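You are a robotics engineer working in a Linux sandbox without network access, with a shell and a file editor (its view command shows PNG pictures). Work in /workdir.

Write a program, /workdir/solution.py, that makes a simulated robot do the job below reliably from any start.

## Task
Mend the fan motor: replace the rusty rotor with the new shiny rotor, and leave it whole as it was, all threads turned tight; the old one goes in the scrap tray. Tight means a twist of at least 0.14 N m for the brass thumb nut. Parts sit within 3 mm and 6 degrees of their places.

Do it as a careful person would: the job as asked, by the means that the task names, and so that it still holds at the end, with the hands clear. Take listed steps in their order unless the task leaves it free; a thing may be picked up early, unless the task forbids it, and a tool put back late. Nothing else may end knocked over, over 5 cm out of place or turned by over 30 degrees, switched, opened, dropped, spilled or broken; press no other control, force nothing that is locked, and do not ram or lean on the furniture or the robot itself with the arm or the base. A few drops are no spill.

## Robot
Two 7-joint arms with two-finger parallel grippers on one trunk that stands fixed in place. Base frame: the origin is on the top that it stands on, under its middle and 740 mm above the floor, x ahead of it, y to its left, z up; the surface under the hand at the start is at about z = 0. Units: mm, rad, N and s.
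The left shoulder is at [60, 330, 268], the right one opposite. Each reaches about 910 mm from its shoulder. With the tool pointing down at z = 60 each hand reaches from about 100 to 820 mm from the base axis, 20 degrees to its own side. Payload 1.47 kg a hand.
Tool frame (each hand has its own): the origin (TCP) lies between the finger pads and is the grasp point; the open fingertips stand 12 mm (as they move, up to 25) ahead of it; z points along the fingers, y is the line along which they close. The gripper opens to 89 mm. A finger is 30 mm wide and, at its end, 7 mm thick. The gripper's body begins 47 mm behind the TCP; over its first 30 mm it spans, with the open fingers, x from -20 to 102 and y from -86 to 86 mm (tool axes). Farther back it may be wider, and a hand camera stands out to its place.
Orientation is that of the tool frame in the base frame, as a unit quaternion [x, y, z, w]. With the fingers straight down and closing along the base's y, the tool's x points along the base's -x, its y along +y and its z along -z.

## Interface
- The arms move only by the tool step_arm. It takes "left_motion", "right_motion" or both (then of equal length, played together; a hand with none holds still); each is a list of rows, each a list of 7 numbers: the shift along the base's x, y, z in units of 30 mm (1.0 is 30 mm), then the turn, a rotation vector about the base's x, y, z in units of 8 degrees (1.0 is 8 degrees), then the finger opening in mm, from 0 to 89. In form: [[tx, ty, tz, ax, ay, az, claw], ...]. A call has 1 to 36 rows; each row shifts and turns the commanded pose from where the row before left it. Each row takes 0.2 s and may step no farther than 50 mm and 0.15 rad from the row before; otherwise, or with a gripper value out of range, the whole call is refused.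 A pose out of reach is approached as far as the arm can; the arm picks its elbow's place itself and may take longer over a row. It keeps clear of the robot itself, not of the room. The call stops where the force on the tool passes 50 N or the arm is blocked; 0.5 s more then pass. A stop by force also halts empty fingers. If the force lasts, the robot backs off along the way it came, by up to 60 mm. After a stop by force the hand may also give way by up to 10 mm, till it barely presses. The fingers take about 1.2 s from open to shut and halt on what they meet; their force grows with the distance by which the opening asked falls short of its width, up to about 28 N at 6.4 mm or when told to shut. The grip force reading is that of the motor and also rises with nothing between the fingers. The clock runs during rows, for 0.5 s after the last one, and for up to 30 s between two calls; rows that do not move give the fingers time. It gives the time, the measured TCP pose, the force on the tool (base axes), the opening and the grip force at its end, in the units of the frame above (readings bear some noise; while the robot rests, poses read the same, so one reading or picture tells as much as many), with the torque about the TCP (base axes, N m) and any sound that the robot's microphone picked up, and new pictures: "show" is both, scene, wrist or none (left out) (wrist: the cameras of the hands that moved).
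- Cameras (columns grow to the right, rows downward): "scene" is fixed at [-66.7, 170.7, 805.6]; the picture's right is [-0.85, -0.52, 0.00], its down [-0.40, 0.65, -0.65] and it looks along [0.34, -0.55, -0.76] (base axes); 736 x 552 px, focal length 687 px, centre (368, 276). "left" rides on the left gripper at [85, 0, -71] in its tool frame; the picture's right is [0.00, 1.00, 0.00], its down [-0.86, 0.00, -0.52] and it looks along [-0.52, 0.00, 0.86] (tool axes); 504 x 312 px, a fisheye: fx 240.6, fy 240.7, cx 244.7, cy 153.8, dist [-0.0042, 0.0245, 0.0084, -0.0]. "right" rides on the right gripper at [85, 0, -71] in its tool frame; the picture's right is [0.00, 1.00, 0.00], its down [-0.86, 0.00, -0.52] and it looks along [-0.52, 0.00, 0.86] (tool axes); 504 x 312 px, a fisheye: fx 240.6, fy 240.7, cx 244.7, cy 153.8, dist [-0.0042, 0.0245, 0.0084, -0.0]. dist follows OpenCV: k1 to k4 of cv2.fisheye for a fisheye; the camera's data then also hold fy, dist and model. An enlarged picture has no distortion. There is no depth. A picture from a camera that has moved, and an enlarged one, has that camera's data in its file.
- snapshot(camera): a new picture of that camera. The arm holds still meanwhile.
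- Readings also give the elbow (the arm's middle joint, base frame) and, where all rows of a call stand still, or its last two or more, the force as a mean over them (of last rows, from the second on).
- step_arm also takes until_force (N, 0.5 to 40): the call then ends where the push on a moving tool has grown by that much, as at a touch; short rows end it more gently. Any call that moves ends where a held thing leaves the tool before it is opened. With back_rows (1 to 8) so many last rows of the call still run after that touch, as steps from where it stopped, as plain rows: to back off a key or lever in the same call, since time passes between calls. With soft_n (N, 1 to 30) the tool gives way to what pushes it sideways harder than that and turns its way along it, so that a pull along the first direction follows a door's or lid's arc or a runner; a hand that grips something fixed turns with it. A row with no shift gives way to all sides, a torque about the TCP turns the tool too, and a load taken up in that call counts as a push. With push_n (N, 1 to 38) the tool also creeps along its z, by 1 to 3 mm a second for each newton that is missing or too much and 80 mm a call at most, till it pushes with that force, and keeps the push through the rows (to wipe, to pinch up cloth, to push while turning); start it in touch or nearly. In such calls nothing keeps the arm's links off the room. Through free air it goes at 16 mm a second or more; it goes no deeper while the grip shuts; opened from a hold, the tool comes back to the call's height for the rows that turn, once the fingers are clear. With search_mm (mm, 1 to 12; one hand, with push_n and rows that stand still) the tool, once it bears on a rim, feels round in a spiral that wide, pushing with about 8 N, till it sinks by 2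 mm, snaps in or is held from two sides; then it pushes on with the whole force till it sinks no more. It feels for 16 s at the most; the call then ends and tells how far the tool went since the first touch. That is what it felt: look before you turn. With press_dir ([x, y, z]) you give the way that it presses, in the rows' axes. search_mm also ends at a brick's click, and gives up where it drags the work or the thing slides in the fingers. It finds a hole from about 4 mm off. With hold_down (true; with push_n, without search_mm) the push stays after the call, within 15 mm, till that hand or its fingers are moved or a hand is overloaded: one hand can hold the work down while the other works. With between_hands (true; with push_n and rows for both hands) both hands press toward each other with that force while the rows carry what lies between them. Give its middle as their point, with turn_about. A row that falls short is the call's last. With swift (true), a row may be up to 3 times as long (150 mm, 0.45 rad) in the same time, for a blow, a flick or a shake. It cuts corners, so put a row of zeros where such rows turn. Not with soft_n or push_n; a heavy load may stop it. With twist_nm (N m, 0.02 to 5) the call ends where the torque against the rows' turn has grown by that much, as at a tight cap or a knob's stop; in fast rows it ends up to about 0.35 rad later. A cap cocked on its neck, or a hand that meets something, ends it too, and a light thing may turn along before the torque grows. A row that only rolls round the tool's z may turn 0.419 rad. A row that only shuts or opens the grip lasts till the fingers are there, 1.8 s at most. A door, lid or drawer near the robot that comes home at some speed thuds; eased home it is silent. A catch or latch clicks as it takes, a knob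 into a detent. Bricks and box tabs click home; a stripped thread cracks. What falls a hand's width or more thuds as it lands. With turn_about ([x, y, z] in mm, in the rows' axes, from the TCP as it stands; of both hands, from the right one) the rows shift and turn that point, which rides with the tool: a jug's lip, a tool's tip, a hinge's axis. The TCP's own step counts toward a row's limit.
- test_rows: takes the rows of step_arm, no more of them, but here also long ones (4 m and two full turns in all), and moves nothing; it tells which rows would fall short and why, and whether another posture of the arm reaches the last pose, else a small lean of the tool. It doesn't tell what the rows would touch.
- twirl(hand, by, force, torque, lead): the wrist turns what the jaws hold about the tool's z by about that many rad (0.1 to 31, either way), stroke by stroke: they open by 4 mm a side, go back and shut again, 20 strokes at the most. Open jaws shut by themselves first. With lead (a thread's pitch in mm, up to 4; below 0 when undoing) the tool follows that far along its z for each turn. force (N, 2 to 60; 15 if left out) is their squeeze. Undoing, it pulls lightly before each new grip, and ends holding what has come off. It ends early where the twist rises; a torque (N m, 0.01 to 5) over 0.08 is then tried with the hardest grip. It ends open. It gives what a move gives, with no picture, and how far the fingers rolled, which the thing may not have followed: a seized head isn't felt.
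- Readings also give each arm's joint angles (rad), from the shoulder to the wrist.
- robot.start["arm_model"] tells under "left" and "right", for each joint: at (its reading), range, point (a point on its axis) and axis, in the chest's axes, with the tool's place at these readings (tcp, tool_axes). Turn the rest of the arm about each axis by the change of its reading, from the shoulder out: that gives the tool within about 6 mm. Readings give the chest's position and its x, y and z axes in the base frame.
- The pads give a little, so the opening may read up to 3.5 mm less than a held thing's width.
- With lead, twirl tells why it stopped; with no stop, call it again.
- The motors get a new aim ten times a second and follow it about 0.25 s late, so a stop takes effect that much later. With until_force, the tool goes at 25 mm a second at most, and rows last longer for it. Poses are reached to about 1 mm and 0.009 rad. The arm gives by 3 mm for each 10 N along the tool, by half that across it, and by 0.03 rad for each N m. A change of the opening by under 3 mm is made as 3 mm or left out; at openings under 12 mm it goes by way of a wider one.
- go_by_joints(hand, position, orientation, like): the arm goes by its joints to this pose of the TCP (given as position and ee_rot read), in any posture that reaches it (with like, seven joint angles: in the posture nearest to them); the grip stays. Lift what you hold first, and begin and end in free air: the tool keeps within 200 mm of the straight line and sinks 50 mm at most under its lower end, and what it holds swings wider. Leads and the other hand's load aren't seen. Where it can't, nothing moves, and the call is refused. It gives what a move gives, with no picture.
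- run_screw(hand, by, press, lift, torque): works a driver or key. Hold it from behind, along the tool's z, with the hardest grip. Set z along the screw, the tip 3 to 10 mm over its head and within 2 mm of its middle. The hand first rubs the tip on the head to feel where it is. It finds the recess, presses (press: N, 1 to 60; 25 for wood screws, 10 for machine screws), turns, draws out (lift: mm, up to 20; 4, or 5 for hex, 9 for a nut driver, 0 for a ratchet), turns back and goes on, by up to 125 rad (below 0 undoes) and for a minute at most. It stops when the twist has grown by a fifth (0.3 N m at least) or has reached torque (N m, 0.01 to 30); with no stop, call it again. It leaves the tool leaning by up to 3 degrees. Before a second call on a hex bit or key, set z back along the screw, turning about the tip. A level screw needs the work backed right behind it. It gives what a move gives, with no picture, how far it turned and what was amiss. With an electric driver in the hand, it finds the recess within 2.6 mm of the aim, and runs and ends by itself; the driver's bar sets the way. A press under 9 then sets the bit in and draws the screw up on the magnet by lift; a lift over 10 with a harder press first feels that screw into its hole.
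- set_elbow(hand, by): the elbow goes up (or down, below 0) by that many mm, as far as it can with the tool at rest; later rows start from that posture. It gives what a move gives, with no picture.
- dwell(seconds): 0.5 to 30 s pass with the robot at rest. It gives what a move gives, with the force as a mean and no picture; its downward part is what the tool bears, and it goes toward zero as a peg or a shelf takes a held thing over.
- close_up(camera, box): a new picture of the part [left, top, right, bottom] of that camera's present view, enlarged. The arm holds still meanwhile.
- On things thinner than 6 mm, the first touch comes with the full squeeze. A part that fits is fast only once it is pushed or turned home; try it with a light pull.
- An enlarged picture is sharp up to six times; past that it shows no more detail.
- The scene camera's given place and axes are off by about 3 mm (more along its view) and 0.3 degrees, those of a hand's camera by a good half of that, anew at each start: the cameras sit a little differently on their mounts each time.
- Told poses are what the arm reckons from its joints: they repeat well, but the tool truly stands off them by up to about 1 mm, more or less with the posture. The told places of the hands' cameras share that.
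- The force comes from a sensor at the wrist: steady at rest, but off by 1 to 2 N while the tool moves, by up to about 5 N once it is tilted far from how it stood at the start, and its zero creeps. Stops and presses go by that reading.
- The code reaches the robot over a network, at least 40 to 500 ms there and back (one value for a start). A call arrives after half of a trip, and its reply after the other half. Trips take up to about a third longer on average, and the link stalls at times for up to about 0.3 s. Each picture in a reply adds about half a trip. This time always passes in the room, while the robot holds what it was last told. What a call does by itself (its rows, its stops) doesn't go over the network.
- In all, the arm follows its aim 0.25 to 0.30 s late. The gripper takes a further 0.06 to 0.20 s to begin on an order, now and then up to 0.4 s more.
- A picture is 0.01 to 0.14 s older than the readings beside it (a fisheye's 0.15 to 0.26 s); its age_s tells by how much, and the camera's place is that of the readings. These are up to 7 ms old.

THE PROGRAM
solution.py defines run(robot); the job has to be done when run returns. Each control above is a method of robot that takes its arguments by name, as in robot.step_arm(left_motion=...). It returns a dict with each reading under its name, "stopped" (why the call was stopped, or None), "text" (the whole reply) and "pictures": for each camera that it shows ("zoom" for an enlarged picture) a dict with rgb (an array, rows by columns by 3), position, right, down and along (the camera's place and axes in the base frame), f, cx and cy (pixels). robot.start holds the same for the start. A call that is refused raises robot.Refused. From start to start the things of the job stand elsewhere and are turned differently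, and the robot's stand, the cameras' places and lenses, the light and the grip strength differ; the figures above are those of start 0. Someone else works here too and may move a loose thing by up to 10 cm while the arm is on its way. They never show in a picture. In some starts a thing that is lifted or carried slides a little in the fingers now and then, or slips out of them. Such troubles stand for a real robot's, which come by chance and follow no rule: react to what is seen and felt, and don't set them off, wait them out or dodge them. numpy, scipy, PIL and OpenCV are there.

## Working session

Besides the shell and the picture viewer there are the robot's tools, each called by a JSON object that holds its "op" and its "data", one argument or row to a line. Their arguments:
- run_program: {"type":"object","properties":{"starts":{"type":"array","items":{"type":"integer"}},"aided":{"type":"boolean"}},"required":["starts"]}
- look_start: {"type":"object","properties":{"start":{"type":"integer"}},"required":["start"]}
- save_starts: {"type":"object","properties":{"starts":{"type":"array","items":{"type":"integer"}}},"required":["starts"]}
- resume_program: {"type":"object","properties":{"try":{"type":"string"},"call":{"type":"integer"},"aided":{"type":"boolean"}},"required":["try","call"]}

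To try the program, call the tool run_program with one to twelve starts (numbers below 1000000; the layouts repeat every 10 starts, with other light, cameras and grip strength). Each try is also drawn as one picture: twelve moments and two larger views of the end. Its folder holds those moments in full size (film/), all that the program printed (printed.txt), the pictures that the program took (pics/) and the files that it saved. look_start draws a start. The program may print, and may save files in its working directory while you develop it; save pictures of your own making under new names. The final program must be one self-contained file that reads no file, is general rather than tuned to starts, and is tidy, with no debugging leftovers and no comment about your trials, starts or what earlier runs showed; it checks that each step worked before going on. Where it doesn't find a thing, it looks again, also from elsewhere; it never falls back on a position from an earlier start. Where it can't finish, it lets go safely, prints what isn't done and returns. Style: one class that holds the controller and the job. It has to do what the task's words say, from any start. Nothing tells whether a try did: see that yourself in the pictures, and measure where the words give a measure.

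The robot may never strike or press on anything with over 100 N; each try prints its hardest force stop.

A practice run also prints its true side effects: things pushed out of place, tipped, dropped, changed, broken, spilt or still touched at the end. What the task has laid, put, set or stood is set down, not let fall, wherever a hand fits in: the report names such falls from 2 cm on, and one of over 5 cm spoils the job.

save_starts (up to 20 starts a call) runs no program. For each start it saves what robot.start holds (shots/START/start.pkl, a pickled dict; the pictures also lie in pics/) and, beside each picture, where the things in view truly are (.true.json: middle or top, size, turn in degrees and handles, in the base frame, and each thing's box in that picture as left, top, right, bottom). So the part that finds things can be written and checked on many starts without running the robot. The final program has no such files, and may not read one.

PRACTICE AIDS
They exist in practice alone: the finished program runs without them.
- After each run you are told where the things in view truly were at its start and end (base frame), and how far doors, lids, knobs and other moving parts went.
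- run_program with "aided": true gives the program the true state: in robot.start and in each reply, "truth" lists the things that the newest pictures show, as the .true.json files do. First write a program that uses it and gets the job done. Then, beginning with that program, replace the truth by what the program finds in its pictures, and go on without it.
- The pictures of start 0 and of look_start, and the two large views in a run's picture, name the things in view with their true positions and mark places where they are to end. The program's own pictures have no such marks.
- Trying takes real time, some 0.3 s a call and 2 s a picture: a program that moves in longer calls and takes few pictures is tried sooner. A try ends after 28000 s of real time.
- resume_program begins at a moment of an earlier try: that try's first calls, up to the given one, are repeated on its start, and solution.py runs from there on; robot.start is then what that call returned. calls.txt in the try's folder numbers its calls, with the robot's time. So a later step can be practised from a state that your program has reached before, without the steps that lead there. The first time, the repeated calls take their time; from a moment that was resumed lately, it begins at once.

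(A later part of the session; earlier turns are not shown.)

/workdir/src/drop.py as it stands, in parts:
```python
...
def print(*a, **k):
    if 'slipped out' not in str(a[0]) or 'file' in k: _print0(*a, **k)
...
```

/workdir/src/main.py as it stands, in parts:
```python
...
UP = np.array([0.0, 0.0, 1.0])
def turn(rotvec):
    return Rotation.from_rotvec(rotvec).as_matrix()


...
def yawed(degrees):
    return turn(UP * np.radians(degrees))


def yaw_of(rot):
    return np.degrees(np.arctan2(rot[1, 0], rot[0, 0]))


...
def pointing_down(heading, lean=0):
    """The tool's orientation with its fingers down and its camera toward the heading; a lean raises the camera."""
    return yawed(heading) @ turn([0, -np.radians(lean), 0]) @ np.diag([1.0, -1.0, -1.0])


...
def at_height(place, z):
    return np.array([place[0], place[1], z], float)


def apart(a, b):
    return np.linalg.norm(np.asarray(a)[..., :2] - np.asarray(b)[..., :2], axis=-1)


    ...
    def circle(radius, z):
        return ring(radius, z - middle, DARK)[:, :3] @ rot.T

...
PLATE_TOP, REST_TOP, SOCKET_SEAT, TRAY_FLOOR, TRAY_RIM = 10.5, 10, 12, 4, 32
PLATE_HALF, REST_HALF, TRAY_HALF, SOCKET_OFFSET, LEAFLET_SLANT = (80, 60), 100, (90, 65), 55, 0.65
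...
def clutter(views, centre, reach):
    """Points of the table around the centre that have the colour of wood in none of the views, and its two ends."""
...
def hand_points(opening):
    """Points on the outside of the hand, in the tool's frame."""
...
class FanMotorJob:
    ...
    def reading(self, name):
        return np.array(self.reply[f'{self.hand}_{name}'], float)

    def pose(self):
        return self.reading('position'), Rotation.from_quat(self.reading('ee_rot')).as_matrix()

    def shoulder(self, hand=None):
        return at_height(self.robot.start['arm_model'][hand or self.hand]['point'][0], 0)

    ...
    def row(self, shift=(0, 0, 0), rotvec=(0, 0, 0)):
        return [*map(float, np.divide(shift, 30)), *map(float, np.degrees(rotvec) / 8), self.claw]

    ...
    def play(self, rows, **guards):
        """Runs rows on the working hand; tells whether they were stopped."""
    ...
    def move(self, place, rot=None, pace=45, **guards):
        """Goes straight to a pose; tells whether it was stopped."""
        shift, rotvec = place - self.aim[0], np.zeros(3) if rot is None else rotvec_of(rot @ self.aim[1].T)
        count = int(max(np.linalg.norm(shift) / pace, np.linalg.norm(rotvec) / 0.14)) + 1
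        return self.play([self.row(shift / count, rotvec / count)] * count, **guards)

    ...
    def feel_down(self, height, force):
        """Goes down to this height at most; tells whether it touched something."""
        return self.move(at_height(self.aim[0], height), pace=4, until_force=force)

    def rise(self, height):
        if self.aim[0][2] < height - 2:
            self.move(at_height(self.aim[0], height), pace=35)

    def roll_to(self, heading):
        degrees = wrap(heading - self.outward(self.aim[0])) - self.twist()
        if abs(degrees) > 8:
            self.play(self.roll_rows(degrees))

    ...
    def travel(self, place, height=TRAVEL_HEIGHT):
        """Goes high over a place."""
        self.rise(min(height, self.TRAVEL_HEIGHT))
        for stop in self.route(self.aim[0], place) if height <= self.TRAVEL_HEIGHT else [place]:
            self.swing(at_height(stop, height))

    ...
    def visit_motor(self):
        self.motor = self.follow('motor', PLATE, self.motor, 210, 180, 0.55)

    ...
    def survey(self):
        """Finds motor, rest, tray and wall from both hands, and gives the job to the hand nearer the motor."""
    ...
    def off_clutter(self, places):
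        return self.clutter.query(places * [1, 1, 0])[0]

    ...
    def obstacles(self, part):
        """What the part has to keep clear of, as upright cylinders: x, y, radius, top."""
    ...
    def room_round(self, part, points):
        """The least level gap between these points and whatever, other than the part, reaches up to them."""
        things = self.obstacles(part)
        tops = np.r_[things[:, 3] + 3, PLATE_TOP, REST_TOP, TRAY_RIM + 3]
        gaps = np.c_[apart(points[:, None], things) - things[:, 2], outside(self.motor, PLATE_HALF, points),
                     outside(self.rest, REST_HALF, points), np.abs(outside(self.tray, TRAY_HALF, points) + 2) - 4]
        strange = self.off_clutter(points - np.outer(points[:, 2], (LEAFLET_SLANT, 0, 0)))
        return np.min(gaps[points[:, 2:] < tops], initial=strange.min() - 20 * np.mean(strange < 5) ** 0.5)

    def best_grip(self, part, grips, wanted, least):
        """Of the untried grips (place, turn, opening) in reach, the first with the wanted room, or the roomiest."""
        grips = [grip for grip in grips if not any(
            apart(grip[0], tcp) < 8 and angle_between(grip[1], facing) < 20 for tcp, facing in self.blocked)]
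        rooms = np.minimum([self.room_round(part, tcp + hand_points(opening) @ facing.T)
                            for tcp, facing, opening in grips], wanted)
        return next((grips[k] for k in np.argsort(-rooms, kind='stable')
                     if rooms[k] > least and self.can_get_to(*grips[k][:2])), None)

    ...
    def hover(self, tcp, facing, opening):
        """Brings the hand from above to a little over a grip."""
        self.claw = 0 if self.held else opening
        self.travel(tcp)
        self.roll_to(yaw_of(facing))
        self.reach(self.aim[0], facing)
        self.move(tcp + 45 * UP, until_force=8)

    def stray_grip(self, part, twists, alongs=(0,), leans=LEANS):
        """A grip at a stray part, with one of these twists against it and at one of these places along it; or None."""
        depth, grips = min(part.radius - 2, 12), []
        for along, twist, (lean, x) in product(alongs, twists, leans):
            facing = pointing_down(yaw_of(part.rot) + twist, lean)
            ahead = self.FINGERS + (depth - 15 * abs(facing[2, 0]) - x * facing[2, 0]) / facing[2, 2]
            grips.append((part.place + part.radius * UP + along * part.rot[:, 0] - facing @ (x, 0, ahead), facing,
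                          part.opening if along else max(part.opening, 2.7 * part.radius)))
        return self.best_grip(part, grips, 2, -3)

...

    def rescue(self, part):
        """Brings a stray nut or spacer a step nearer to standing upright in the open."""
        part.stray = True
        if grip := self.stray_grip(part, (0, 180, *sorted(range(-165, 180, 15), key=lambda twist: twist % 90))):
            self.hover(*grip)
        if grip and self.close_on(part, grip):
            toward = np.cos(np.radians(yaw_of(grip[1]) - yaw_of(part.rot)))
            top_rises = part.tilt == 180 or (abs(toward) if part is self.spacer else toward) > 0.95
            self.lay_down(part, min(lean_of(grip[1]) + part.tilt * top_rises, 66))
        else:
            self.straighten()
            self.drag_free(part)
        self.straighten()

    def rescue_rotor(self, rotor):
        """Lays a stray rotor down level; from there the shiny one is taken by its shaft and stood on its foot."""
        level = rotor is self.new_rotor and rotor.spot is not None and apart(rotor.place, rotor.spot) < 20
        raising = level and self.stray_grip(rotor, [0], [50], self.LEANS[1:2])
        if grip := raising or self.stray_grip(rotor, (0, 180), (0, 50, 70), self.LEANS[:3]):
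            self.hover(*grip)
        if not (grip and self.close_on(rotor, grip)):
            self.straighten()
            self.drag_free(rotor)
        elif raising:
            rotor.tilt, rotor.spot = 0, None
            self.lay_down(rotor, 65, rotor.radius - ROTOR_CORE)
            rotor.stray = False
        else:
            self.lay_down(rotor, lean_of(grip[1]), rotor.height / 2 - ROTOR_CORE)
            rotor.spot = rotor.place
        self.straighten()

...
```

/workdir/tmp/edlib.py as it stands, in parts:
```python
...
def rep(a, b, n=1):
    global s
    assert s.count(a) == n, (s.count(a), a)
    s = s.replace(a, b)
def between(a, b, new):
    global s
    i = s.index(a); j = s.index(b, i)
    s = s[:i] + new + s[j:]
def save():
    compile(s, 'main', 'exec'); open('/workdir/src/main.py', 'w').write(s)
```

```bash
cd /workdir && cat > tmp/t_guard.py <<'E'

def run(robot):
    job = FanMotorJob(robot)
    job.survey()
    job.visit_motor()
    m = job.motor[0]
    print('motor', m, yaw_of(job.motor[1]))
    for guards, pace in (({'push_n': 3, 'until_force': 6}, 4),) * 2:
        way = job.motor[1][:, 0] * (1 if job.motor[1][1, 0] > 0 else -1)
        p = m - way * (80 + 15 + 18)
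        job.claw = 0
        job.travel(p)
        job.roll_to(yaw_of(job.motor[1]) + (180 if job.motor[1][1, 0] > 0 else 0))
        print(job.move(at_height(p, 60), until_force=8), job.reply['stopped'])
        print(job.feel_down(20, 2), job.pose()[0], job.reply['stopped'])
        t = job.reply['t']
        print(job.move(job.aim[0] + 40 * way, pace=pace, **guards), job.pose()[0], job.reply['t'] - t, job.reading('contact_force'), job.reply['stopped'])
        job.move(job.aim[0] - 10 * way + 10 * UP)
        job.rise(280)
E
cat src/main.py tmp/t_guard.py > solution.py; cat runs/046_start161/calls.txt | cut -c1-200 | sed -n 8,16p
```

```text
8 12.2 s snapshot
9 13.8 s go_by_joints
10 15.7 s go_by_joints
11 16.9 s step_arm
12 25.4 s step_arm
13 27.7 s step_arm
14 28.6 s step_arm
15 30.2 s step_arm
16 32.0 s step_arm
```

{"op": "run_program", "data": {
  "starts": [162],
  "aided": true
}}

```text
start 162: the program ran to its end; ended at 63 s after 29 calls; force stops 0; side effects: none; picture: runs/047_start162/film.png
truly, at the start (base frame, mm): fan motor body middle [261.0, -281.0, 63.0], turned -86.0 degrees; shiny rotor middle [268.0, -54.0, 75.0], turned -76.0 degrees; motor end cover middle [261.0, -281.0, 111.0], turned -86.0 degrees; brass thumb nut middle [258.0, -234.0, 122.0], turned -86.0 degrees; brass thumb nut middle [265.0, -329.0, 122.0], turned -86.0 degrees; rusty rotor middle [261.0, -281.0, 103.0], turned -86.0 degrees; scrap tray top [269.0, -518.0, 4.0], turned -81.0 degrees; fan motor leaflet middle [465.0, -229.0, 133.0], turned -82.0 degrees; blue work t-shirt middle [457.0, 137.0, 43.0], its own corners (two of the hem, then the upper outer ends) [[582.0, 83.0, 2.0], [463.0, 140.0, 1.0], [474.0, 271.0, 1.0], [478.0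, 27.0, 1.0]], the middle of its top edge [338.0, 157.0, 4.0], 14% lying open; scrap tray middle [269.0, -518.0, 16.0], turned -81.0 degrees; motor parts rest middle [201.0, -15.0, 15.0], turned -76.0 degrees
truly, at the end (base frame, mm): fan motor body middle [261.0, -281.0, 63.0], turned -86.0 degrees; shiny rotor middle [268.0, -54.0, 75.0], turned -76.0 degrees; motor end cover middle [261.0, -281.0, 111.0], turned -86.0 degrees; brass thumb nut middle [258.0, -234.0, 122.0], turned -86.0 degrees; brass thumb nut middle [265.0, -329.0, 123.0], turned -86.0 degrees; rusty rotor middle [261.0, -281.0, 103.0], turned -86.0 degrees; scrap tray top [269.0, -518.0, 4.0], turned -81.0 degrees; scrap tray middle [269.0, -518.0, 16.0], turned -81.0 degrees; fan motor leaflet middle [465.0, -229.0, 133.0], turned -82.0 degrees; blue work t-shirt middle [457.0, 137.0, 43.0], its own corners (two of the hem, then the upper outer ends) [[582.0, 83.0, 2.0], [463.0, 140.0, 1.0], [474.0, 271.0, 1.0], [478.0, 27.0, 1.0]], the middle of its top edge [338.0, 157.0, 4.0], 14% lying open
motor [ 262.07004379 -282.98570975    0.        ] 94.40113531701384
False None
True [ 271.2 -395.5   24.4] stopped in row 10 (right hand): the force on the tool changed by as much as was asked; the commanded pose now lies on the row's line, as far along as the tool got
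True [ 271.6 -394.5   24.6] 1.1000000000000014 [-0.7 -1.3  1.7] stopped in row 2 (right hand): the force on the tool changed by as much as was asked; the commanded pose now lies on the row's line, as far along as the tool got
False None
True [ 271.4 -395.4   24.7] stopped in row 11 (right hand): the force on the tool changed by as much as was asked; the commanded pose now lies on the row's line, as far along as the tool got
True [ 271.5 -395.1   24.7] 1.0999999999999943 [ 0.2 -0.6  0.6] stopped in row 2 (right hand): the force on the tool changed by as much as was asked; the commanded pose now lies on the row's line, as far along as the tool got
```

```bash
cd /workdir && sed -i "s/for guards, pace in .*/for guards, pace in (({'push_n': 3, 'until_force': 12}, 4), ({'until_force': 10}, 4)):/; s/        t = job.reply\['t'\]/        t = job.reply['t']\n        if 'push_n' not in guards: job.move(job.aim[0] - UP); print(job.reading('contact_force'))/" tmp/t_guard.py && cat src/main.py tmp/t_guard.py > solution.py; grep -h -A12 "== drag_free" runs/04[35]_start*/log.txt | grep "push_n" | cut -c1-150 | head -30
```

```text
    98 step8 t185.7 r319 [254.3  -1.8  49.5] yaw69.3/tilt0.3 F [ 0.6 -1.   3.8] T [-0.09 -0.01  0.02] op 0.0 23.1 q3 0.08 {'push_n': 3} 
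   583 step8 t1020.2 r1490 [ 311.3 -297.7   55.9] yaw112.2/tilt0.3 F [-0.4 -0.3 -0.3] T [ 0.03 -0.09  0.  ] op 0.0 22.9 q3 -0.48 {'push_n': 3} 
   596 step8 t1047.8 r1522 [ 309.2 -298.4   61. ] yaw-112.4/tilt0.1 F [-0.3 -0.3 -0.2] T [ 0.03 -0.08 -0.01] op 0.0 22.7 q3 0.57 {'push_n': 3} 
   609 step7 t1075.0 r1556 [ 300.5 -301.1   57.9] yaw-83.3/tilt0.1 F [-0.4 -0.3 -0.3] T [ 0.03 -0.07 -0.01] op 0.0 23.1 q3 0.43 {'push_n': 3} 
   622 step8 t1101.7 r1586 [ 300.8 -299.2   56. ] yaw97.1/tilt0.2 F [-0.2 -0.3 -0.4] T [ 0.02 -0.06 -0.01] op 0.0 22.5 q3 -0.42 {'push_n': 3} 
   635 step8 t1128.8 r1618 [ 301.3 -299.8   57.1] yaw126.9/tilt0.4 F [-0.5 -0.1 -0.4] T [-0.01 -0.1   0.  ] op 0.0 22.5 q3 -0.58 {'push_n': 3} 
   648 step7 t1156.2 r1652 [ 307.9 -301.1   63.4] yaw-83.1/tilt0.1 F [-0.4 -0.1 -0.4] T [-0.01 -0.09  0.  ] op 0.0 22.7 q3 0.43 {'push_n': 3} 
   304 step8 t555.5 r887 [ 293.3 -158.5   59.4] yaw65.1/tilt25.1 F [ 1.3 -1.4  1. ] T [0.17 0.26 0.11] op 0.0 23.3 q3 0.17 {'push_n': 3} 
   317 step7 t581.1 r920 [ 294.3 -154.3   58.1] yaw92.4/tilt0.3 F [-0.1  0.3 -0.2] T [-0.02  0.02  0.  ] op 0.0 22.5 q3 -0.19 {'push_n': 3} 
   330 step8 t608.5 r955 [ 298.3 -154.8   60.7] yaw-43.6/tilt25.2 F [ 1.7 -1.5  1. ] T [0.19 0.32 0.13] op 0.0 22.3 q3 -0.67 {'push_n': 3} right hand 
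   343 step8 t637.8 r993 [ 294.8 -146.7   59.4] yaw136.3/tilt24.9 F [ 1.4 -1.3  1.1] T [0.16 0.28 0.12] op 0.0 22.3 q3 0.27 {'push_n': 3} 
   355 step8 t665.0 r1027 [ 300.  -155.4   60.4] yaw33.0/tilt25.0 F [ 1.3 -1.6  1.2] T [0.19 0.27 0.13] op 0.0 22.0 q3 -0.77 {'push_n': 3} right hand 
   368 step7 t693.3 r1062 [ 297.2 -140.7   58.1] yaw-72.5/tilt0.1 F [-0.2 -0.2 -0.3] T [ 0.04  0.01 -0.01] op 0.0 22.9 q3 0.51 {'push_n': 3} 
   381 step8 t719.7 r1097 [ 294.  -141.3   56.4] yaw122.6/tilt0.0 F [0.3 0.4 0. ] T [-0.04  0.07 -0.01] op 0.0 22.9 q3 -0.28 {'push_n': 3} 
   394 step8 t746.2 r1128 [ 293.4 -151.4   64. ] yaw168.1/tilt0.1 F [ 0.  -0.1  0.1] T [ 0.01  0.03 -0.02] op 0.0 22.7 q3 -0.49 {'push_n': 3} 
   407 step7 t773.6 r1161 [ 285.7 -156.9   64.4] yaw167.7/tilt0.0 F [ 0.1  0.2 -0.2] T [-0.02  0.04 -0.01] op 0.0 22.5 q3 -0.53 {'push_n': 3} 
   423 step7 t803.5 r1197 [ 282.1 -170.8   61.4] yaw92.9/tilt0.1 F [0.1 0.1 0. ] T [ 0.    0.05 -0.01] op 0.0 22.8 q3 -0.22 {'push_n': 3} 
   141 step8 t280.9 r508 [ 341.8 -600.    42.8] yaw-54.7/tilt0.1 F [-0.3 -0.3  0.2] T [ 0.04 -0.03  0.01] op 0.0 22.2 q3 -0.04 {'push_n': 3} 
    87 step8 t160.9 r282 [  -2.9 -196.7   29.7] yaw115.0/tilt15.1 F [0.2 0.4 0.6] T [-0.05  0.03 -0.01] op 0.0 22.6 q3 -1.39 {'push_n': 3} 
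   335 step8 t563.0 r1091 [ 155.  -216.8   65.6] yaw80.8/tilt11.2 F [-0.8  1.3 -1.7] T [-0.16 -0.08  0.02] op 0.0 0.1 q3 -0.54 {'push_n': 3} stopped i
   348 step7 t587.4 r1130 [ 169.3 -201.7   58.4] yaw110.2/tilt15.1 F [-0.3  0.5  0. ] T [-0.07 -0.07  0.01] op 0.0 0.0 q3 -0.50 {'push_n': 3} 
   361 step7 t611.1 r1164 [ 169.2 -201.    58. ] yaw18.5/tilt14.9 F [-0.2  0.5  0.1] T [-0.06 -0.05  0.01] op 0.0 0.0 q3 0.31 {'push_n': 3} 
   374 step7 t634.8 r1194 [ 169.  -201.3   57.2] yaw139.7/tilt14.8 F [-0.3  0.4  0. ] T [-0.06 -0.06  0.02] op 0.0 0.1 q3 -0.78 {'push_n': 3} 
   387 step7 t659.0 r1232 [ 164.8 -207.5   61.6] yaw125.2/tilt15.1 F [-0.2  0.6  0. ] T [-0.08 -0.05  0.01] op 0.0 0.1 q3 -0.63 {'push_n': 3} 
   400 step8 t684.3 r1266 [ 168.2 -186.    55.2] yaw-173.2/tilt14.7 F [ 0.   0.4 -0.1] T [-0.06 -0.01  0.  ] op 0.0 0.1 q3 -1.20 {'push_n': 3} 
   413 step8 t709.4 r1306 [ 167.5 -190.    59. ] yaw113.0/tilt15.2 F [0.2 0.4 0.1] T [-0.06  0.01  0.  ] op 0.0 0.0 q3 -0.51 {'push_n': 3} 
   426 step7 t733.4 r1345 [ 168.2 -179.4   57.3] yaw-6.1/tilt14.8 F [ 0.3  0.4 -0.1] T [-0.07  0.02  0.  ] op 0.0 0.1 q3 0.56 {'push_n': 3} 
   439 step8 t757.9 r1382 [ 170.1 -180.7   56.2] yaw157.9/tilt15.0 F [0.2 0.4 0.1] T [-0.06  0.01  0.  ] op 0.0 0.1 q3 -0.92 {'push_n': 3} 
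   452 step8 t782.4 r1417 [ 164.9 -188.7   59.2] yaw-7.3/tilt15.1 F [0.2 0.4 0.1] T [-0.05  0.   -0.01] op 0.0 0.1 q3 0.53 {'push_n': 3} 
   465 step8 t806.1 r1457 [ 170.9 -182.1   57.3] yaw37.6/tilt15.1 F [0.1 0.3 0. ] T [-0.05  0.    0.  ] op 0.0 0.0 q3 0.14 {'push_n': 3} 
```

{"op": "run_program", "data": {
  "starts": [162],
  "aided": true
}}

```text
start 162: the program ran to its end; ended at 62 s after 30 calls; force stops 0; side effects: none; picture: runs/048_start162/film.png
truly, at the start (base frame, mm): fan motor body middle [261.0, -281.0, 63.0], turned -86.0 degrees; shiny rotor middle [268.0, -54.0, 75.0], turned -76.0 degrees; motor end cover middle [261.0, -281.0, 111.0], turned -86.0 degrees; brass thumb nut middle [258.0, -234.0, 122.0], turned -86.0 degrees; brass thumb nut middle [265.0, -329.0, 122.0], turned -86.0 degrees; rusty rotor middle [261.0, -281.0, 103.0], turned -86.0 degrees; scrap tray top [269.0, -518.0, 4.0], turned -81.0 degrees; fan motor leaflet middle [465.0, -229.0, 133.0], turned -82.0 degrees; blue work t-shirt middle [457.0, 137.0, 43.0], its own corners (two of the hem, then the upper outer ends) [[582.0, 83.0, 2.0], [463.0, 140.0, 1.0], [474.0, 271.0, 1.0], [478.0, 27.0, 1.0]], the middle of its top edge [338.0, 157.0, 4.0], 14% lying open; scrap tray middle [269.0, -518.0, 16.0], turned -81.0 degrees; motor parts rest middle [201.0, -15.0, 15.0], turned -76.0 degrees
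truly, at the end (base frame, mm): fan motor body middle [261.0, -281.0, 63.0], turned -86.0 degrees; shiny rotor middle [268.0, -54.0, 75.0], turned -76.0 degrees; motor end cover middle [261.0, -281.0, 111.0], turned -86.0 degrees; brass thumb nut middle [258.0, -234.0, 122.0], turned -86.0 degrees; brass thumb nut middle [265.0, -329.0, 123.0], turned -86.0 degrees; rusty rotor middle [261.0, -281.0, 103.0], turned -86.0 degrees; scrap tray top [269.0, -518.0, 4.0], turned -81.0 degrees; scrap tray middle [269.0, -518.0, 16.0], turned -81.0 degrees; fan motor leaflet middle [465.0, -229.0, 133.0], turned -82.0 degrees; blue work t-shirt middle [457.0, 137.0, 43.0], its own corners (two of the hem, then the upper outer ends) [[582.0, 83.0, 2.0], [463.0, 140.0, 1.0], [474.0, 271.0, 1.0], [478.0, 27.0, 1.0]], the middle of its top edge [338.0, 157.0, 4.0], 14% lying open
motor [ 262.1753596  -281.09243961    0.        ] 94.36030860692313
False None
True [ 270.9 -393.3   48.4] stopped in row 5 (right hand): the force on the tool changed by as much as was asked; the commanded pose now lies on the row's line, as far along as the tool got
True [ 270.7 -381.4   48. ] 1.7000000000000028 [ 0.  -0.2  0.2] stopped in row 5 (right hand): the force on the tool changed by as much as was asked; the commanded pose now lies on the row's line, as far along as the tool got
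False None
True [ 270.9 -393.    48.4] stopped in row 5 (right hand): the force on the tool changed by as much as was asked; the commanded pose now lies on the row's line, as far along as the tool got
[-0.9  0.7  3.2]
True [ 268.6 -364.7   48.1] 3.6000000000000014 [ 0.4 -0.8  2.1] stopped in row 9 (right hand): the force on the tool changed by as much as was asked; the commanded pose now lies on the row's line, as far along as the tool got
```

```bash
cd /workdir && for a in "161 328 470" "162 147 262" "165 197 300" "164 162 200" "168 147 222"; do set -- $a; echo "#### $1"; python tmp/rs.py 045_start$1 $2 $3 | tr '\n' ' ' | sed 's/[0-9]*:locate//g; s/drag_free/D/g' | cut -c1-900; echo; done
```

```text
#### 161
 328:D touch@67 touch@65 Troto(112,-234,22,-101,90)   340:stray+[135 -240 0]0.96 t90 y168  341:D touch@65   353:stray+[135 -240 0]0.94 t90 y168  354:D touch@65   366:stray+[135 -240 0]0.97 t90 y168  367:D touch@65   379:stray+[135 -240 0]0.95 t90 y168  380:D touch@67 Troto(115,-222,22,-103,90)   392:stray+[137 -227 0]0.95 t90 y168  393:D touch@63 Troto(114,-226,22,-103,90) Troto(115,-225,22,-103,90)   405:stray+[135 -231 0]0.93 t90 y165  406:D touch@65 Troto(117,-215,22,-105,90)   418:stray+[137 -221 0]0.91 t90 y165  419:D touch@64   431:stray+[139 -221 0]0.91 t80 y163  432:D touch@64   444:stray+[139 -223 0]0.90 t90 y162  445:D touch@67   457:stray+[139 -223 0]0.91 t80 y162  458:D touch@65   470:stray+[141 -223 0]0.91 t80 y162 

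#### 162
 147:DROP Troto(221,-402,22,-96,90)  149:recover   155:stray-[248 -458 4]0.41 164:stray-[250 -458 4]0.47 171:stray+[242 -404 0]0.90 t90 y176  172:D touch@68 Troto(221,-404,22,-96,90) Troto(220,-388,20,-94,96) Troto(222,-384,22,-93,90)   184:stray+[244 -385 0]0.88 t90 y176  185:D   189:stray+[246 -385 0]0.91 t80 y178  190:D touch@66 Troto(222,-383,22,-93,90)   202:stray+[244 -383 0]0.92 t90 y179  203:D   207:stray+[246 -385 0]0.92 t80 y176  208:D   212:stray+[244 -383 0]0.94 t90 y179  213:D   217:stray+[244 -383 0]0.91 t90 y179  218:D   222:stray+[244 -383 0]0.89 t90 y179  223:D   227:stray+[246 -383 0]0.93 t90 y179  228:D   232:stray+[244 -383 0]0.91 t90 y179  233:D   237:stray+[244 -383 0]0.90 t90 y179  238:D   242:stray+[244 -383 0]0.91 t90 y179  243:D   sight+ ugrip([268 -53 127] yaw-22/tilt0 26) 

#### 165
 197:DROP Troto(214,-372,22,87,90)  199:recover   205:stray-[244 -497 4]0.28 214:stray-[254 -495 4]0.28 221:stray+[236 -374 0]0.90 t80 y178  222:D   226:stray+[236 -374 0]0.91 t80 y178  227:D   231:stray+[236 -372 0]0.91 t90 y178  232:D   236:stray+[236 -374 0]0.93 t90 y175  237:D   241:stray+[236 -372 0]0.91 t90 y178  242:D   246:stray+[236 -374 0]0.91 t90 y175  247:D   251:stray+[238 -374 0]0.89 t80 y178  252:D   256:stray+[238 -374 0]0.91 t80 y178  257:D   261:stray+[236 -372 0]0.91 t90 y178  262:D   266:stray+[236 -374 0]0.90 t90 y175  267:D   271:stray+[236 -372 0]0.91 t90 y178  272:D   276:stray+[238 -374 0]0.91 t90 y175  277:D   sight+ ugrip([257 -68 127] yaw67/tilt0 26) 

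#### 164
 162:DROP Troto(187,-84,35,-42,62)  164:recover   170:stray+[193 -62 4]0.75 t90 y252 sgrip([168 -134 35] yaw-108/tilt0 26) Troto(185,-83,35,-40,62) Ttray(185,-177,16,-93,0) Troto(180,-82,34,-37,63) close-  181:D touch@71 Troto(178,-53,36,-41,58) Troto(166,-61,29,-36,76)   195:stray+[176 -44 0]0.92 t80 y236  196:D   200:stray+[176 -44 0]0.92 t80 y238 

#### 168
 147:DROP Troto(267,-450,31,150,80)  149:recover   155:stray-[251 -499 4]0.36 164:stray-[251 -513 4]0.38 171:stray+[253 -469 4]0.86 t90 y60 sgrip([286 -410 43] yaw-119/tilt25 26) touch@46 Troto(264,-448,31,148,80) Ttray(234,-516,16,-87,0) Troto(265,-451,31,153,81) Ttray(230,-516,16,-85,0) close+  179:lay_down 23.50 Ttray(229,-516,16,-84,0) touch@28 Troto(215,-491,33,-140,105) Troto(213,-497,26,-138,90) Ttray(225,-515,16,-83,0) Troto(208,-493,26,-137,90) Ttray(220,-511,16,-82,0) Troto(207,-493,26,-137,90) Ttray(219,-510,16,-82,0)   sight+ ugrip([264 -69 127] yaw-38/tilt0 26) sight+ close+ 
```

```bash
cd /workdir && diff src/main_v9.py src/main.py; grep -n -A12 "def room_for\|def room_round\|def hand_room" src/main_v8b.py | head -40; cat tmp/edlib.py; ls tmp/*.py | grep -v "/e[0-9]" | tr '\n' ' '
```

```text
124c124
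< PLATE_HALF, REST_HALF, TRAY_HALF, SOCKET_OFFSET, LEAFLET_SLANT = (80, 60), 100, (90, 65), 55, 0.3
---
> PLATE_HALF, REST_HALF, TRAY_HALF, SOCKET_OFFSET, LEAFLET_SLANT = (80, 60), 100, (90, 65), 55, 0.65
1107c1107
<         grips = [(top + off * way - self.FINGERS * facing[:, 2], facing, 0) for facing in facings for off in (4, 12)]
---
>         grips = [(top + off * way - self.FINGERS * facing[:, 2], facing, 0) for off in (-4, 4, 12) for facing in facings]
1308c1308
<         for _ in range(6):
---
>         for _ in range(12):
707:    def hand_room(self, part, grips):
708-        """For each grip (place, turn, opening) at a part, the least gap to whatever reaches up to the hand."""
709-        things, strange = self.obstacles(part), KDTree(self.clutter[:, :2])
710-        for tcp, rot, opening in grips:
711-            points = tcp + hand_points(opening) @ rot.T
712-            gaps = apart(points[:, None], things) - things[:, 2]
713-            off_clutter = strange.query(points[:, :2])[0]
714-            yield np.min(gaps[points[:, 2:] < things[:, 3] + 3],
715-                         initial=off_clutter.min() - 20 * np.mean(off_clutter < 5))
716-
717-    def first_feasible(self, part, grips, gaps):
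718-        """The first of these grips that is in reach and untried, with the widest of these gaps round it; or None."""
719-        grips = [grip for grip in grips if not any(
s = open('/workdir/src/main.py').read()
def rep(a, b, n=1):
    global s
    assert s.count(a) == n, (s.count(a), a)
    s = s.replace(a, b)
def between(a, b, new):
    global s
    i = s.index(a); j = s.index(b, i)
    s = s[:i] + new + s[j:]
def save():
    compile(s, 'main', 'exec'); open('/workdir/src/main.py', 'w').write(s)
tmp/c1.py tmp/cl.py tmp/drops.py tmp/ed1.py tmp/ed2.py tmp/ed3.py tmp/edlib.py tmp/o.py tmp/o1.py tmp/r1.py tmp/rs.py tmp/sc.py tmp/slips.py tmp/t1.py tmp/t10.py tmp/t11.py tmp/t12.py tmp/t13.py tmp/t14.py tmp/t15.py tmp/t16.py tmp/t2.py tmp/t20.py tmp/t3.py tmp/t4.py tmp/t5.py tmp/t6.py tmp/t7.py tmp/t8.py tmp/t9.py tmp/t_guard.py tmp/tpfp.py tmp/tray.py tmp/x1.py tmp/x2.py tmp/x5.py tmp/x6.py tmp/x7.py tmp/xlib.py tmp/y1.py 
```

```bash
cd /workdir && cat > tmp/off.py <<'E'
"""offline job from a saved state"""
import sys, pickle, importlib.util, numpy as np
from types import SimpleNamespace
np.set_printoptions(precision=1, suppress=True, linewidth=200)
def load(path='src/main.py'):
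    spec = importlib.util.spec_from_file_location('m', '/workdir/' + path); m = importlib.util.module_from_spec(spec); spec.loader.exec_module(m); return m
def job_at(m, run, call, name=None):
    S, start = pickle.load(open(f'/workdir/runs/{run}/states.pkl', 'rb'))
    k = max((k for k in S if k[0] <= call and (name is None or k[1] == name)), key=lambda k: k[0])
    j = m.FanMotorJob(SimpleNamespace(start=start, Refused=KeyError))
    vars(j).update(pickle.loads(S[k])); j.can_get_to = lambda *a: True
    return j, k
E
cat > tmp/t21.py <<'E'
from off import *
import cv2
m = load()
ims = []
for run, call, place, yaw in (('045_start165', 222, (236, -374, 0), 178), ('045_start162', 172, (242, -404, 0), 176), ('045_start161', 328, (134, -242, 0), 168), ('045_start163', 165, (173, -291, 0), 248)):
    j, k = job_at(m, run, call); r = j.old_rotor; j.held = None
    r.place, r.rot, r.tilt, r.stray, r.in_motor = np.array(place, float), m.yawed(yaw), 90, True, False
    for slant in (0, 0.3, 0.65):
        m.LEAFLET_SLANT = slant
        j.best_grip = lambda part, grips, w, l: print(run, slant, np.array([j.room_round(part, t + m.hand_points(o) @ f.T) for t, f, o in grips]).round())
        j.stray_grip(r, (0, 180), (0, 50, 70), j.LEANS[:3])
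    im = np.full((400, 800, 3), 255, np.uint8)
    P = lambda p: (int(400 - (p[1] - j.motor[0][1]) / 2), int(370 - p[0] / 2))
    for p in j.clutter.data: cv2.circle(im, P(p), 1, (150, 150, 150), -1)
    for t in j.obstacles(r):
        if t[2] < 500: cv2.circle(im, P(t), int(t[2] / 2), (255, 0, 0), 1)
    cv2.circle(im, P(place), 11, (0, 0, 255), -1); cv2.circle(im, P(j.tray[0]), 32, (0, 0, 255), 1)
    ims.append(im)
cv2.imwrite('m.png', np.vstack([np.hstack(ims[:2]), np.hstack(ims[2:])]))
E
cd tmp && python t21.py
```

```text
045_start165 0 [ -8. -66.  -7.  -7.  -7.  -8. -51. -67. -37.  -5.  -6. -10. -67. -67. -57. -15.  -6. -29.]
045_start165 0.3 [ -8. -66.  -7.  -7.  -7.  -8. -51. -67. -37.  -7.  -6. -10. -67. -67. -57. -15.  -6. -29.]
045_start165 0.65 [ -9. -66.  -8.  -7.  -7.  -8. -51. -67. -37.  -8.  -7. -10. -67. -67. -57. -15.  -8. -29.]
045_start162 0 [ -6. -63. -10. -10.  -9.  -6. -32. -67. -21.  -5.  -5.  -0. -43. -67. -36.  -6.  -5. -20.]
045_start162 0.3 [ -6. -63. -10. -10.  -9.  -6. -32. -67. -21.  -6.  -5.  -6. -43. -67. -36.  -6.  -5. -20.]
045_start162 0.65 [ -6. -63. -10. -10.  -9.  -6. -32. -67. -21.  -6.  -5.  -6. -43. -67. -36.  -6.  -6. -20.]
045_start161 0 [-38. -42. -39. -39. -23. -38. -38. -38. -38. -38. -39. -38. -38. -38. -38. -38. -39. -38.]
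045_start161 0.3 [-38. -42. -39. -39. -23. -38. -38. -38. -38. -38. -39. -38. -38. -38. -38. -38. -39. -38.]
045_start161 0.65 [-38. -42. -39. -39. -23. -38. -38. -38. -38. -38. -39. -38. -38. -38. -38. -38. -39. -38.]
045_start163 0 [-47. -50. -37. -37. -28. -47. -49. -50. -50. -50. -48. -49. -49. -50. -50. -50. -50. -49.]
045_start163 0.3 [-47. -50. -37. -37. -28. -47. -49. -50. -50. -50. -48. -49. -49. -50. -50. -50. -50. -49.]
045_start163 0.65 [-47. -50. -37. -37. -28. -47. -49. -50. -50. -50. -48. -49. -49. -50. -50. -50. -50. -49.]
```

View /workdir/tmp/m.png

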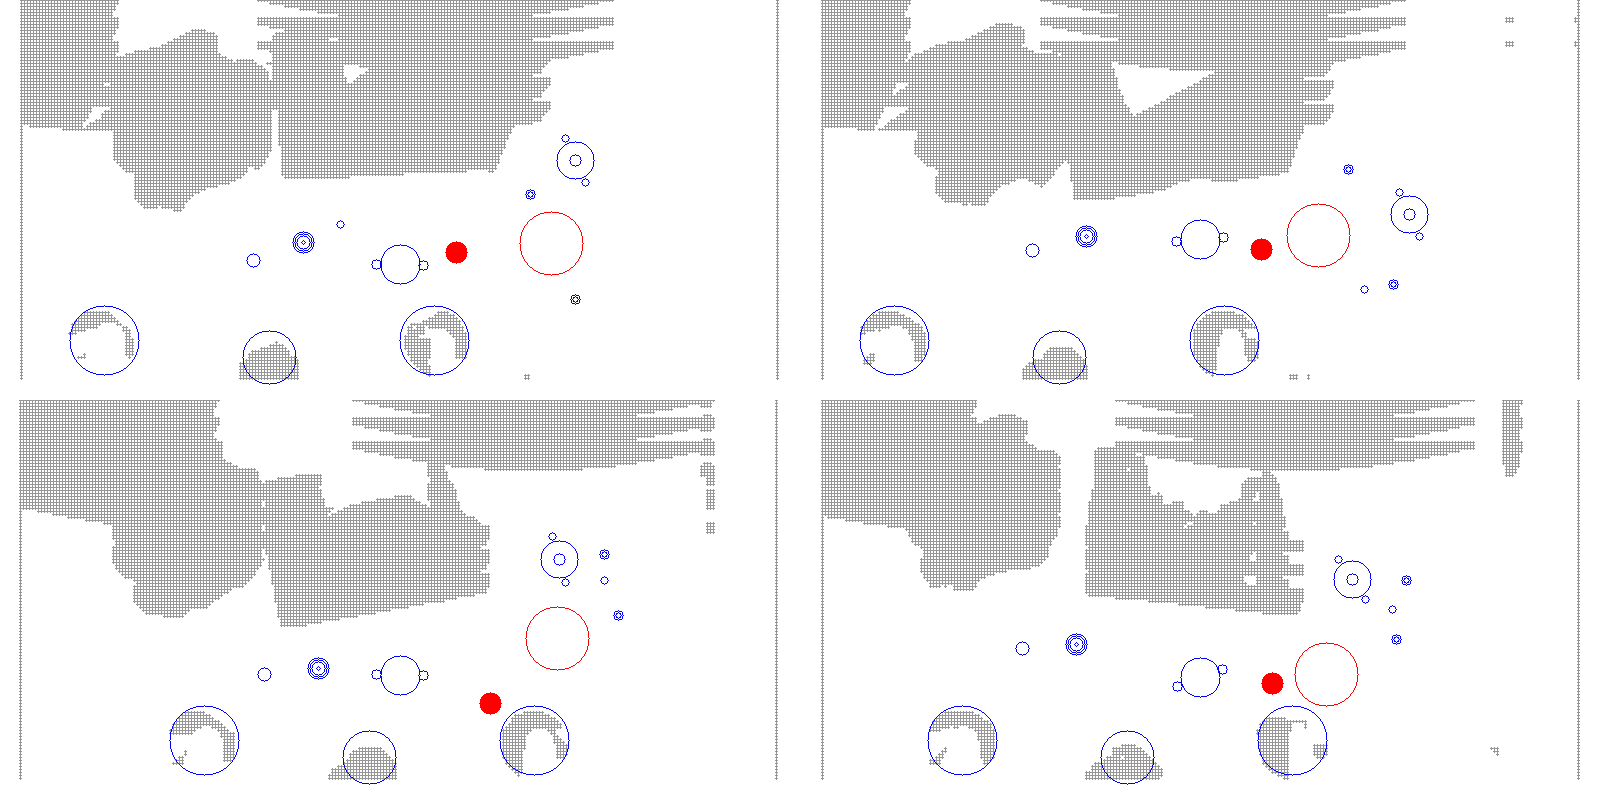

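```bash
cd /workdir/tmp && cat > t22.py <<'E'
from off import *
import glob
m = load()
for run, call, place in (('045_start165', 222, (236, -374, 0)), ('045_start162', 172, (242, -404, 0))):
    j, k = job_at(m, run, call); d = j.clutter.data
    print(run, j.motor[0], d[m.apart(d, place) < 100].tolist())
for run in sorted(glob.glob('../runs/04[345]_start*')):
    run = run.split('/')[-1]
    try: S, start = pickle.load(open(f'/workdir/runs/{run}/states.pkl', 'rb'))
    except Exception: continue
    j, k = job_at(m, run, min(k[0] for k in S)); d = j.clutter.data
    base = np.min([m.apart(d, p) - r for p, r in (((25, 0), 55), (j.shoulder('left'), 70), (j.shoulder('right'), 70))], 0)
    near = d[(d[:, 0] < j.motor[0][0] + 70) & (base > 0) & (abs(d[:, 1] - j.motor[0][1]) < 700)]
    print(run, j.motor[0], len(near), 'base out by', base[(base < 40)].max().round(), [(int(a), int(b), int(m.apart((a, b), j.motor[0]))) for a, b, _ in near[np.min([m.apart(near, p) - r for p, r in (((25, 0), 55), (j.shoulder('left'), 70), (j.shoulder('right'), 70))], 0) > 20][:4]])
E
python t22.py | cut -c1-170
```

```text
045_start165 [ 210.2 -260.2    0. ] []
045_start162 [ 261.2 -281.9    0. ] []
043_start140 [ 207.5 -288.4    0. ] 79 base out by 29.0 [(-16, 66, 419), (-16, 72, 424), (-10, 66, 416), (-10, 72, 421)]
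043_start141 [188.6 -61.    0. ] 50 base out by 23.0 [(-16, -66, 204), (-10, -66, 198), (14, 635, 717), (20, 629, 710)]
043_start150 [ 207.1 -288.5    0. ] 60 base out by 18.0 [(134, -653, 372), (140, -653, 371), (146, -659, 376), (152, -659, 375)]
043_start151 [189.2 -59.7   0. ] 96 base out by 29.0 [(-16, -505, 490), (-16, -499, 485), (-16, -493, 479), (-16, -487, 474)]
043_start152 [ 260.8 -282.     0. ] 82 base out by 32.0 [(-16, -494, 348), (-16, -482, 341), (-16, -476, 338), (-16, -470, 334)]
043_start153 [ 184.  -146.4    0. ] 53 base out by 23.0 [(-16, 65, 291)]
043_start154 [219.8  92.8   0. ] 286 base out by 29.0 [(-16, 67, 237), (-16, 73, 236), (-16, 379, 371), (-16, 385, 375)]
043_start155 [ 210.4 -260.4    0. ] 43 base out by 27.0 [(-16, -516, 341), (-16, -510, 337), (-16, 65, 396), (-16, 71, 401)]
043_start156 [ 251.5 -263.7    0. ] 46 base out by 18.0 [(-16, -516, 367), (-16, -510, 363), (-16, -492, 351), (-10, -516, 363)]
043_start157 [ 204.3 -321.2    0. ] 37 base out by 39.0 [(-16, 63, 443)]
043_start158 [ 231.7 -303.9    0. ] 107 base out by 38.0 [(-16, -520, 328), (-16, -514, 324), (-16, -508, 321), (-16, -502, 317)]
043_start159 [226.5  43.4   0. ] 156 base out by 20.0 [(-16, 378, 413), (-16, 624, 629), (-16, 630, 635), (-16, 636, 640)]
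044_start160 [ 207.4 -288.8    0. ] 65 base out by 23.0 [(-16, -66, 315), (134, -654, 372), (140, -654, 371), (152, -660, 375)]
044_start161 [189.  -61.1   0. ] 46 base out by 36.0 [(-16, 68, 242), (-16, 74, 245), (-16, 80, 249), (-10, 68, 237)]
044_start162 [ 261.6 -281.7    0. ] 55 base out by 28.0 [(-16, -498, 352), (-16, -492, 348), (-16, -474, 337), (-16, -468, 334)]
044_start163 [ 184.2 -146.     0. ] 80 base out by 36.0 [(-16, 63, 289), (-16, 69, 293), (-16, 75, 298), (-16, 81, 302)]
044_start164 [219.5  91.6   0. ] 245 base out by 28.0 [(-16, -71, 286), (-16, -65, 283), (-16, 378, 371), (-16, 384, 375)]
044_start165 [ 210.3 -260.2    0. ] 35 base out by 16.0 [(-16, -523, 347), (-16, -517, 342), (-16, -511, 338), (-10, -523, 343)]
044_start166 [ 251.9 -263.5    0. ] 47 base out by 29.0 [(-16, -490, 351), (-16, -64, 333), (-16, 67, 425), (-16, 73, 430)]
044_start167 [ 204.7 -321.7    0. ] 28 base out by 39.0 [(-16, 63, 443)]
044_start168 [ 231.5 -303.7    0. ] 57 base out by 25.0 [(-16, -519, 328), (-16, -507, 320), (-16, -501, 316), (-16, -477, 302)]
044_start169 [226.3  43.1   0. ] 173 base out by 25.0 [(-16, 381, 416), (-16, 387, 421), (-16, 621, 627), (-16, 627, 632)]
044_start170 [ 207.5 -288.3    0. ] 81 base out by 36.0 [(-16, -518, 321), (-16, -512, 316), (-16, -506, 312), (-16, -500, 308)]
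044_start171 [189.2 -60.7   0. ] 35 base out by 25.0 [(-16, 68, 242), (-10, 68, 237)]
045_start160 [ 207.4 -288.8    0. ] 67 base out by 23.0 [(-16, -66, 315), (-10, -66, 311), (134, -654, 372), (140, -654, 371)]
045_start161 [189.1 -61.1   0. ] 46 base out by 36.0 [(-16, 68, 242), (-16, 74, 245), (-16, 80, 249), (-10, 68, 237)]
045_start162 [ 261.6 -281.9    0. ] 53 base out by 28.0 [(-16, -498, 352), (-16, -474, 337), (-16, -468, 334), (-16, -462, 331)]
045_start163 [ 184.5 -145.9    0. ] 80 base out by 36.0 [(-16, 63, 289), (-16, 69, 294), (-16, 75, 298), (-16, 81, 302)]
045_start164 [219.5  91.7   0. ] 238 base out by 25.0 [(-16, -65, 283), (-16, 378, 370), (-16, 384, 375), (-16, 630, 587)]
045_start165 [ 210.5 -260.4    0. ] 34 base out by 16.0 [(-16, -517, 342), (-16, -511, 338), (-10, -517, 338), (-10, -511, 334)]
045_start166 [ 252.  -263.5    0. ] 41 base out by 29.0 [(-16, -490, 351), (-16, 67, 425), (-16, 73, 430), (-10, -490, 346)]
045_start167 [ 204.5 -321.5    0. ] 23 base out by 39.0 []
045_start168 [ 231.4 -303.8    0. ] 50 base out by 21.0 [(-16, -507, 320), (-16, -501, 316), (-16, -483, 305), (-16, -477, 302)]
045_start169 [226.3  43.2   0. ] 177 base out by 25.0 [(-16, 381, 416), (-16, 387, 421), (-16, 621, 627), (-16, 627, 632)]
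```

```bash
cd /workdir/tmp && cat > e87.py <<'E'
from edlib import *
rep("""        strange = self.off_clutter(points - np.outer(points[:, 2], (LEAFLET_SLANT, 0, 0)))
""", """        receding = np.clip(points[:, 0] - 250, 0, LEAFLET_SLANT * points[:, 2])
        strange = self.off_clutter(points - np.outer(receding, (1, 0, 0)))
""")
rep('''    def best_grip(self, part, grips, wanted, least):
''', '''    def best_grip(self, part, grips, wanted, least, shifts=(0,)):
''')
rep("""        rooms = np.minimum([self.room_round(part, tcp + hand_points(opening) @ facing.T)
                            for tcp, facing, opening in grips], wanted)
""", """        hands = [tcp + hand_points(opening) @ facing.T for tcp, facing, opening in grips]
        rooms = np.array([min(wanted, *(self.room_round(part, hand + shift) for shift in shifts)) for hand in hands])
""")
between("    def stray_grip(", "    def rescue(self", '''    def stray_grip(self, part, twists, alongs=(0,), leans=LEANS, banks=(0,)):
        """A grip at a stray part: twisted against it, at a place along it, banked about its axis; or None."""
        depth, axis, grips = min(part.radius - 2, 12), part.rot[:, 0], []
        for bank, along, twist, (lean, x) in product(banks, alongs, twists, leans):
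            facing = pointing_down(yaw_of(part.rot) + twist, lean)
            ahead = self.FINGERS + (depth - 15 * abs(facing[2, 0]) - x * facing[2, 0]) / facing[2, 2]
            facing = turn(axis * np.radians(bank)) @ facing
            grips.append((part.place + part.radius * UP + along * axis - facing @ (x, 0, ahead), facing,
                          part.opening if along else max(part.opening, 2.7 * part.radius)))
        return self.best_grip(part, grips, 2, -3)

    def drag_free(self, part):
        """Drags a part that is hemmed in toward the open, under the tips of the shut fingers."""
        outward, top = self.outward(part.place), part.place + (2 * part.radius if part.tilt else part.height) * UP
        way = max((yawed(outward + twist)[:, 0] for twist in range(0, 360, 15)),
                  key=lambda way: self.room_round(part, part.place + [8 * way + UP]))
        facings = [turn(yawed(outward)[:, 1] * np.radians(lean)) @ pointing_down(outward + twist)
                   for lean, twist in product((0, 15, -25, -45), self.TWISTS)]
        grips = [(top + off * way - self.FINGERS * facing[:, 2], facing, 0)
                 for off, facing in product((-4, 4, 12), facings)]
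        if part.place[2] < TRAY_RIM and (grip := self.best_grip(part, grips, 2, -4, (0, 35 * way))):
            self.hover(*grip)
            if self.feel_down(grip[0][2] - 6, 2) and self.aim[0][2] < grip[0][2] + 7:
                self.play([self.row(-1.5 * UP)] + [self.row(3.5 * way)] * 10, until_force=12)
            self.blocked.append(grip[:2])

''')
rep("(0, 50, 70), self.LEANS[:3]):", "(0, 50, 70), self.LEANS[:3], (0, 20, -20)):")
save()
E
python e87.py && cat > t21.py <<'E'
from off import *
import time
m = load()
for run, call, place, yaw in (('045_start165', 222, (236, -374, 0), 178), ('045_start162', 172, (242, -404, 0), 176), ('045_start162', 172, (244, -383, 0), 179), ('045_start161', 328, (134, -242, 0), 168), ('045_start163', 165, (173, -291, 0), 248), ('045_start164', 196, (176, -44, 0), 236)):
    j, k = job_at(m, run, call); r = j.old_rotor; j.held = None
    r.place, r.rot, r.tilt, r.stray, r.in_motor = np.array(place, float), m.yawed(yaw), 90, True, False
    j.best_grip = lambda part, grips, w, l: print(run, np.array([j.room_round(part, t + m.hand_points(o) @ f.T) for t, f, o in grips]).round().reshape(-1, 3, 6).max(-1).tolist())
    t = time.time(); j.stray_grip(r, (0, 180), (0, 50, 70), j.LEANS[:3], (0, 20, -20, 35, -35))
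print(time.time() - t)
E
python t21.py
```

```text
045_start165 [[-7.0, -5.0, -6.0], [-5.0, -24.0, -22.0], [11.0, 9.0, 11.0], [-30.0, -35.0, -33.0], [1.0, 11.0, 3.0]]
045_start162 [[-6.0, -0.0, -5.0], [-14.0, -9.0, -9.0], [-3.0, 0.0, -2.0], [-38.0, -30.0, -20.0], [-3.0, -3.0, 5.0]]
045_start162 [[-20.0, -2.0, -8.0], [-34.0, -27.0, -21.0], [-4.0, -1.0, -3.0], [-42.0, -27.0, -24.0], [-2.0, -3.0, -2.0]]
045_start161 [[-23.0, -38.0, -38.0], [-5.0, -10.0, -10.0], [-35.0, -65.0, -66.0], [-5.0, -2.0, -5.0], [-35.0, -65.0, -66.0]]
045_start163 [[-28.0, -48.0, -49.0], [-31.0, -60.0, -66.0], [-9.0, -16.0, -20.0], [-31.0, -60.0, -67.0], [-4.0, -2.0, -5.0]]
045_start164 [[7.0, -4.0, -2.0], [-35.0, -28.0, -16.0], [-3.0, -3.0, -3.0], [-35.0, -46.0, -35.0], [-3.0, -3.0, -3.0]]
0.21367216110229492
```

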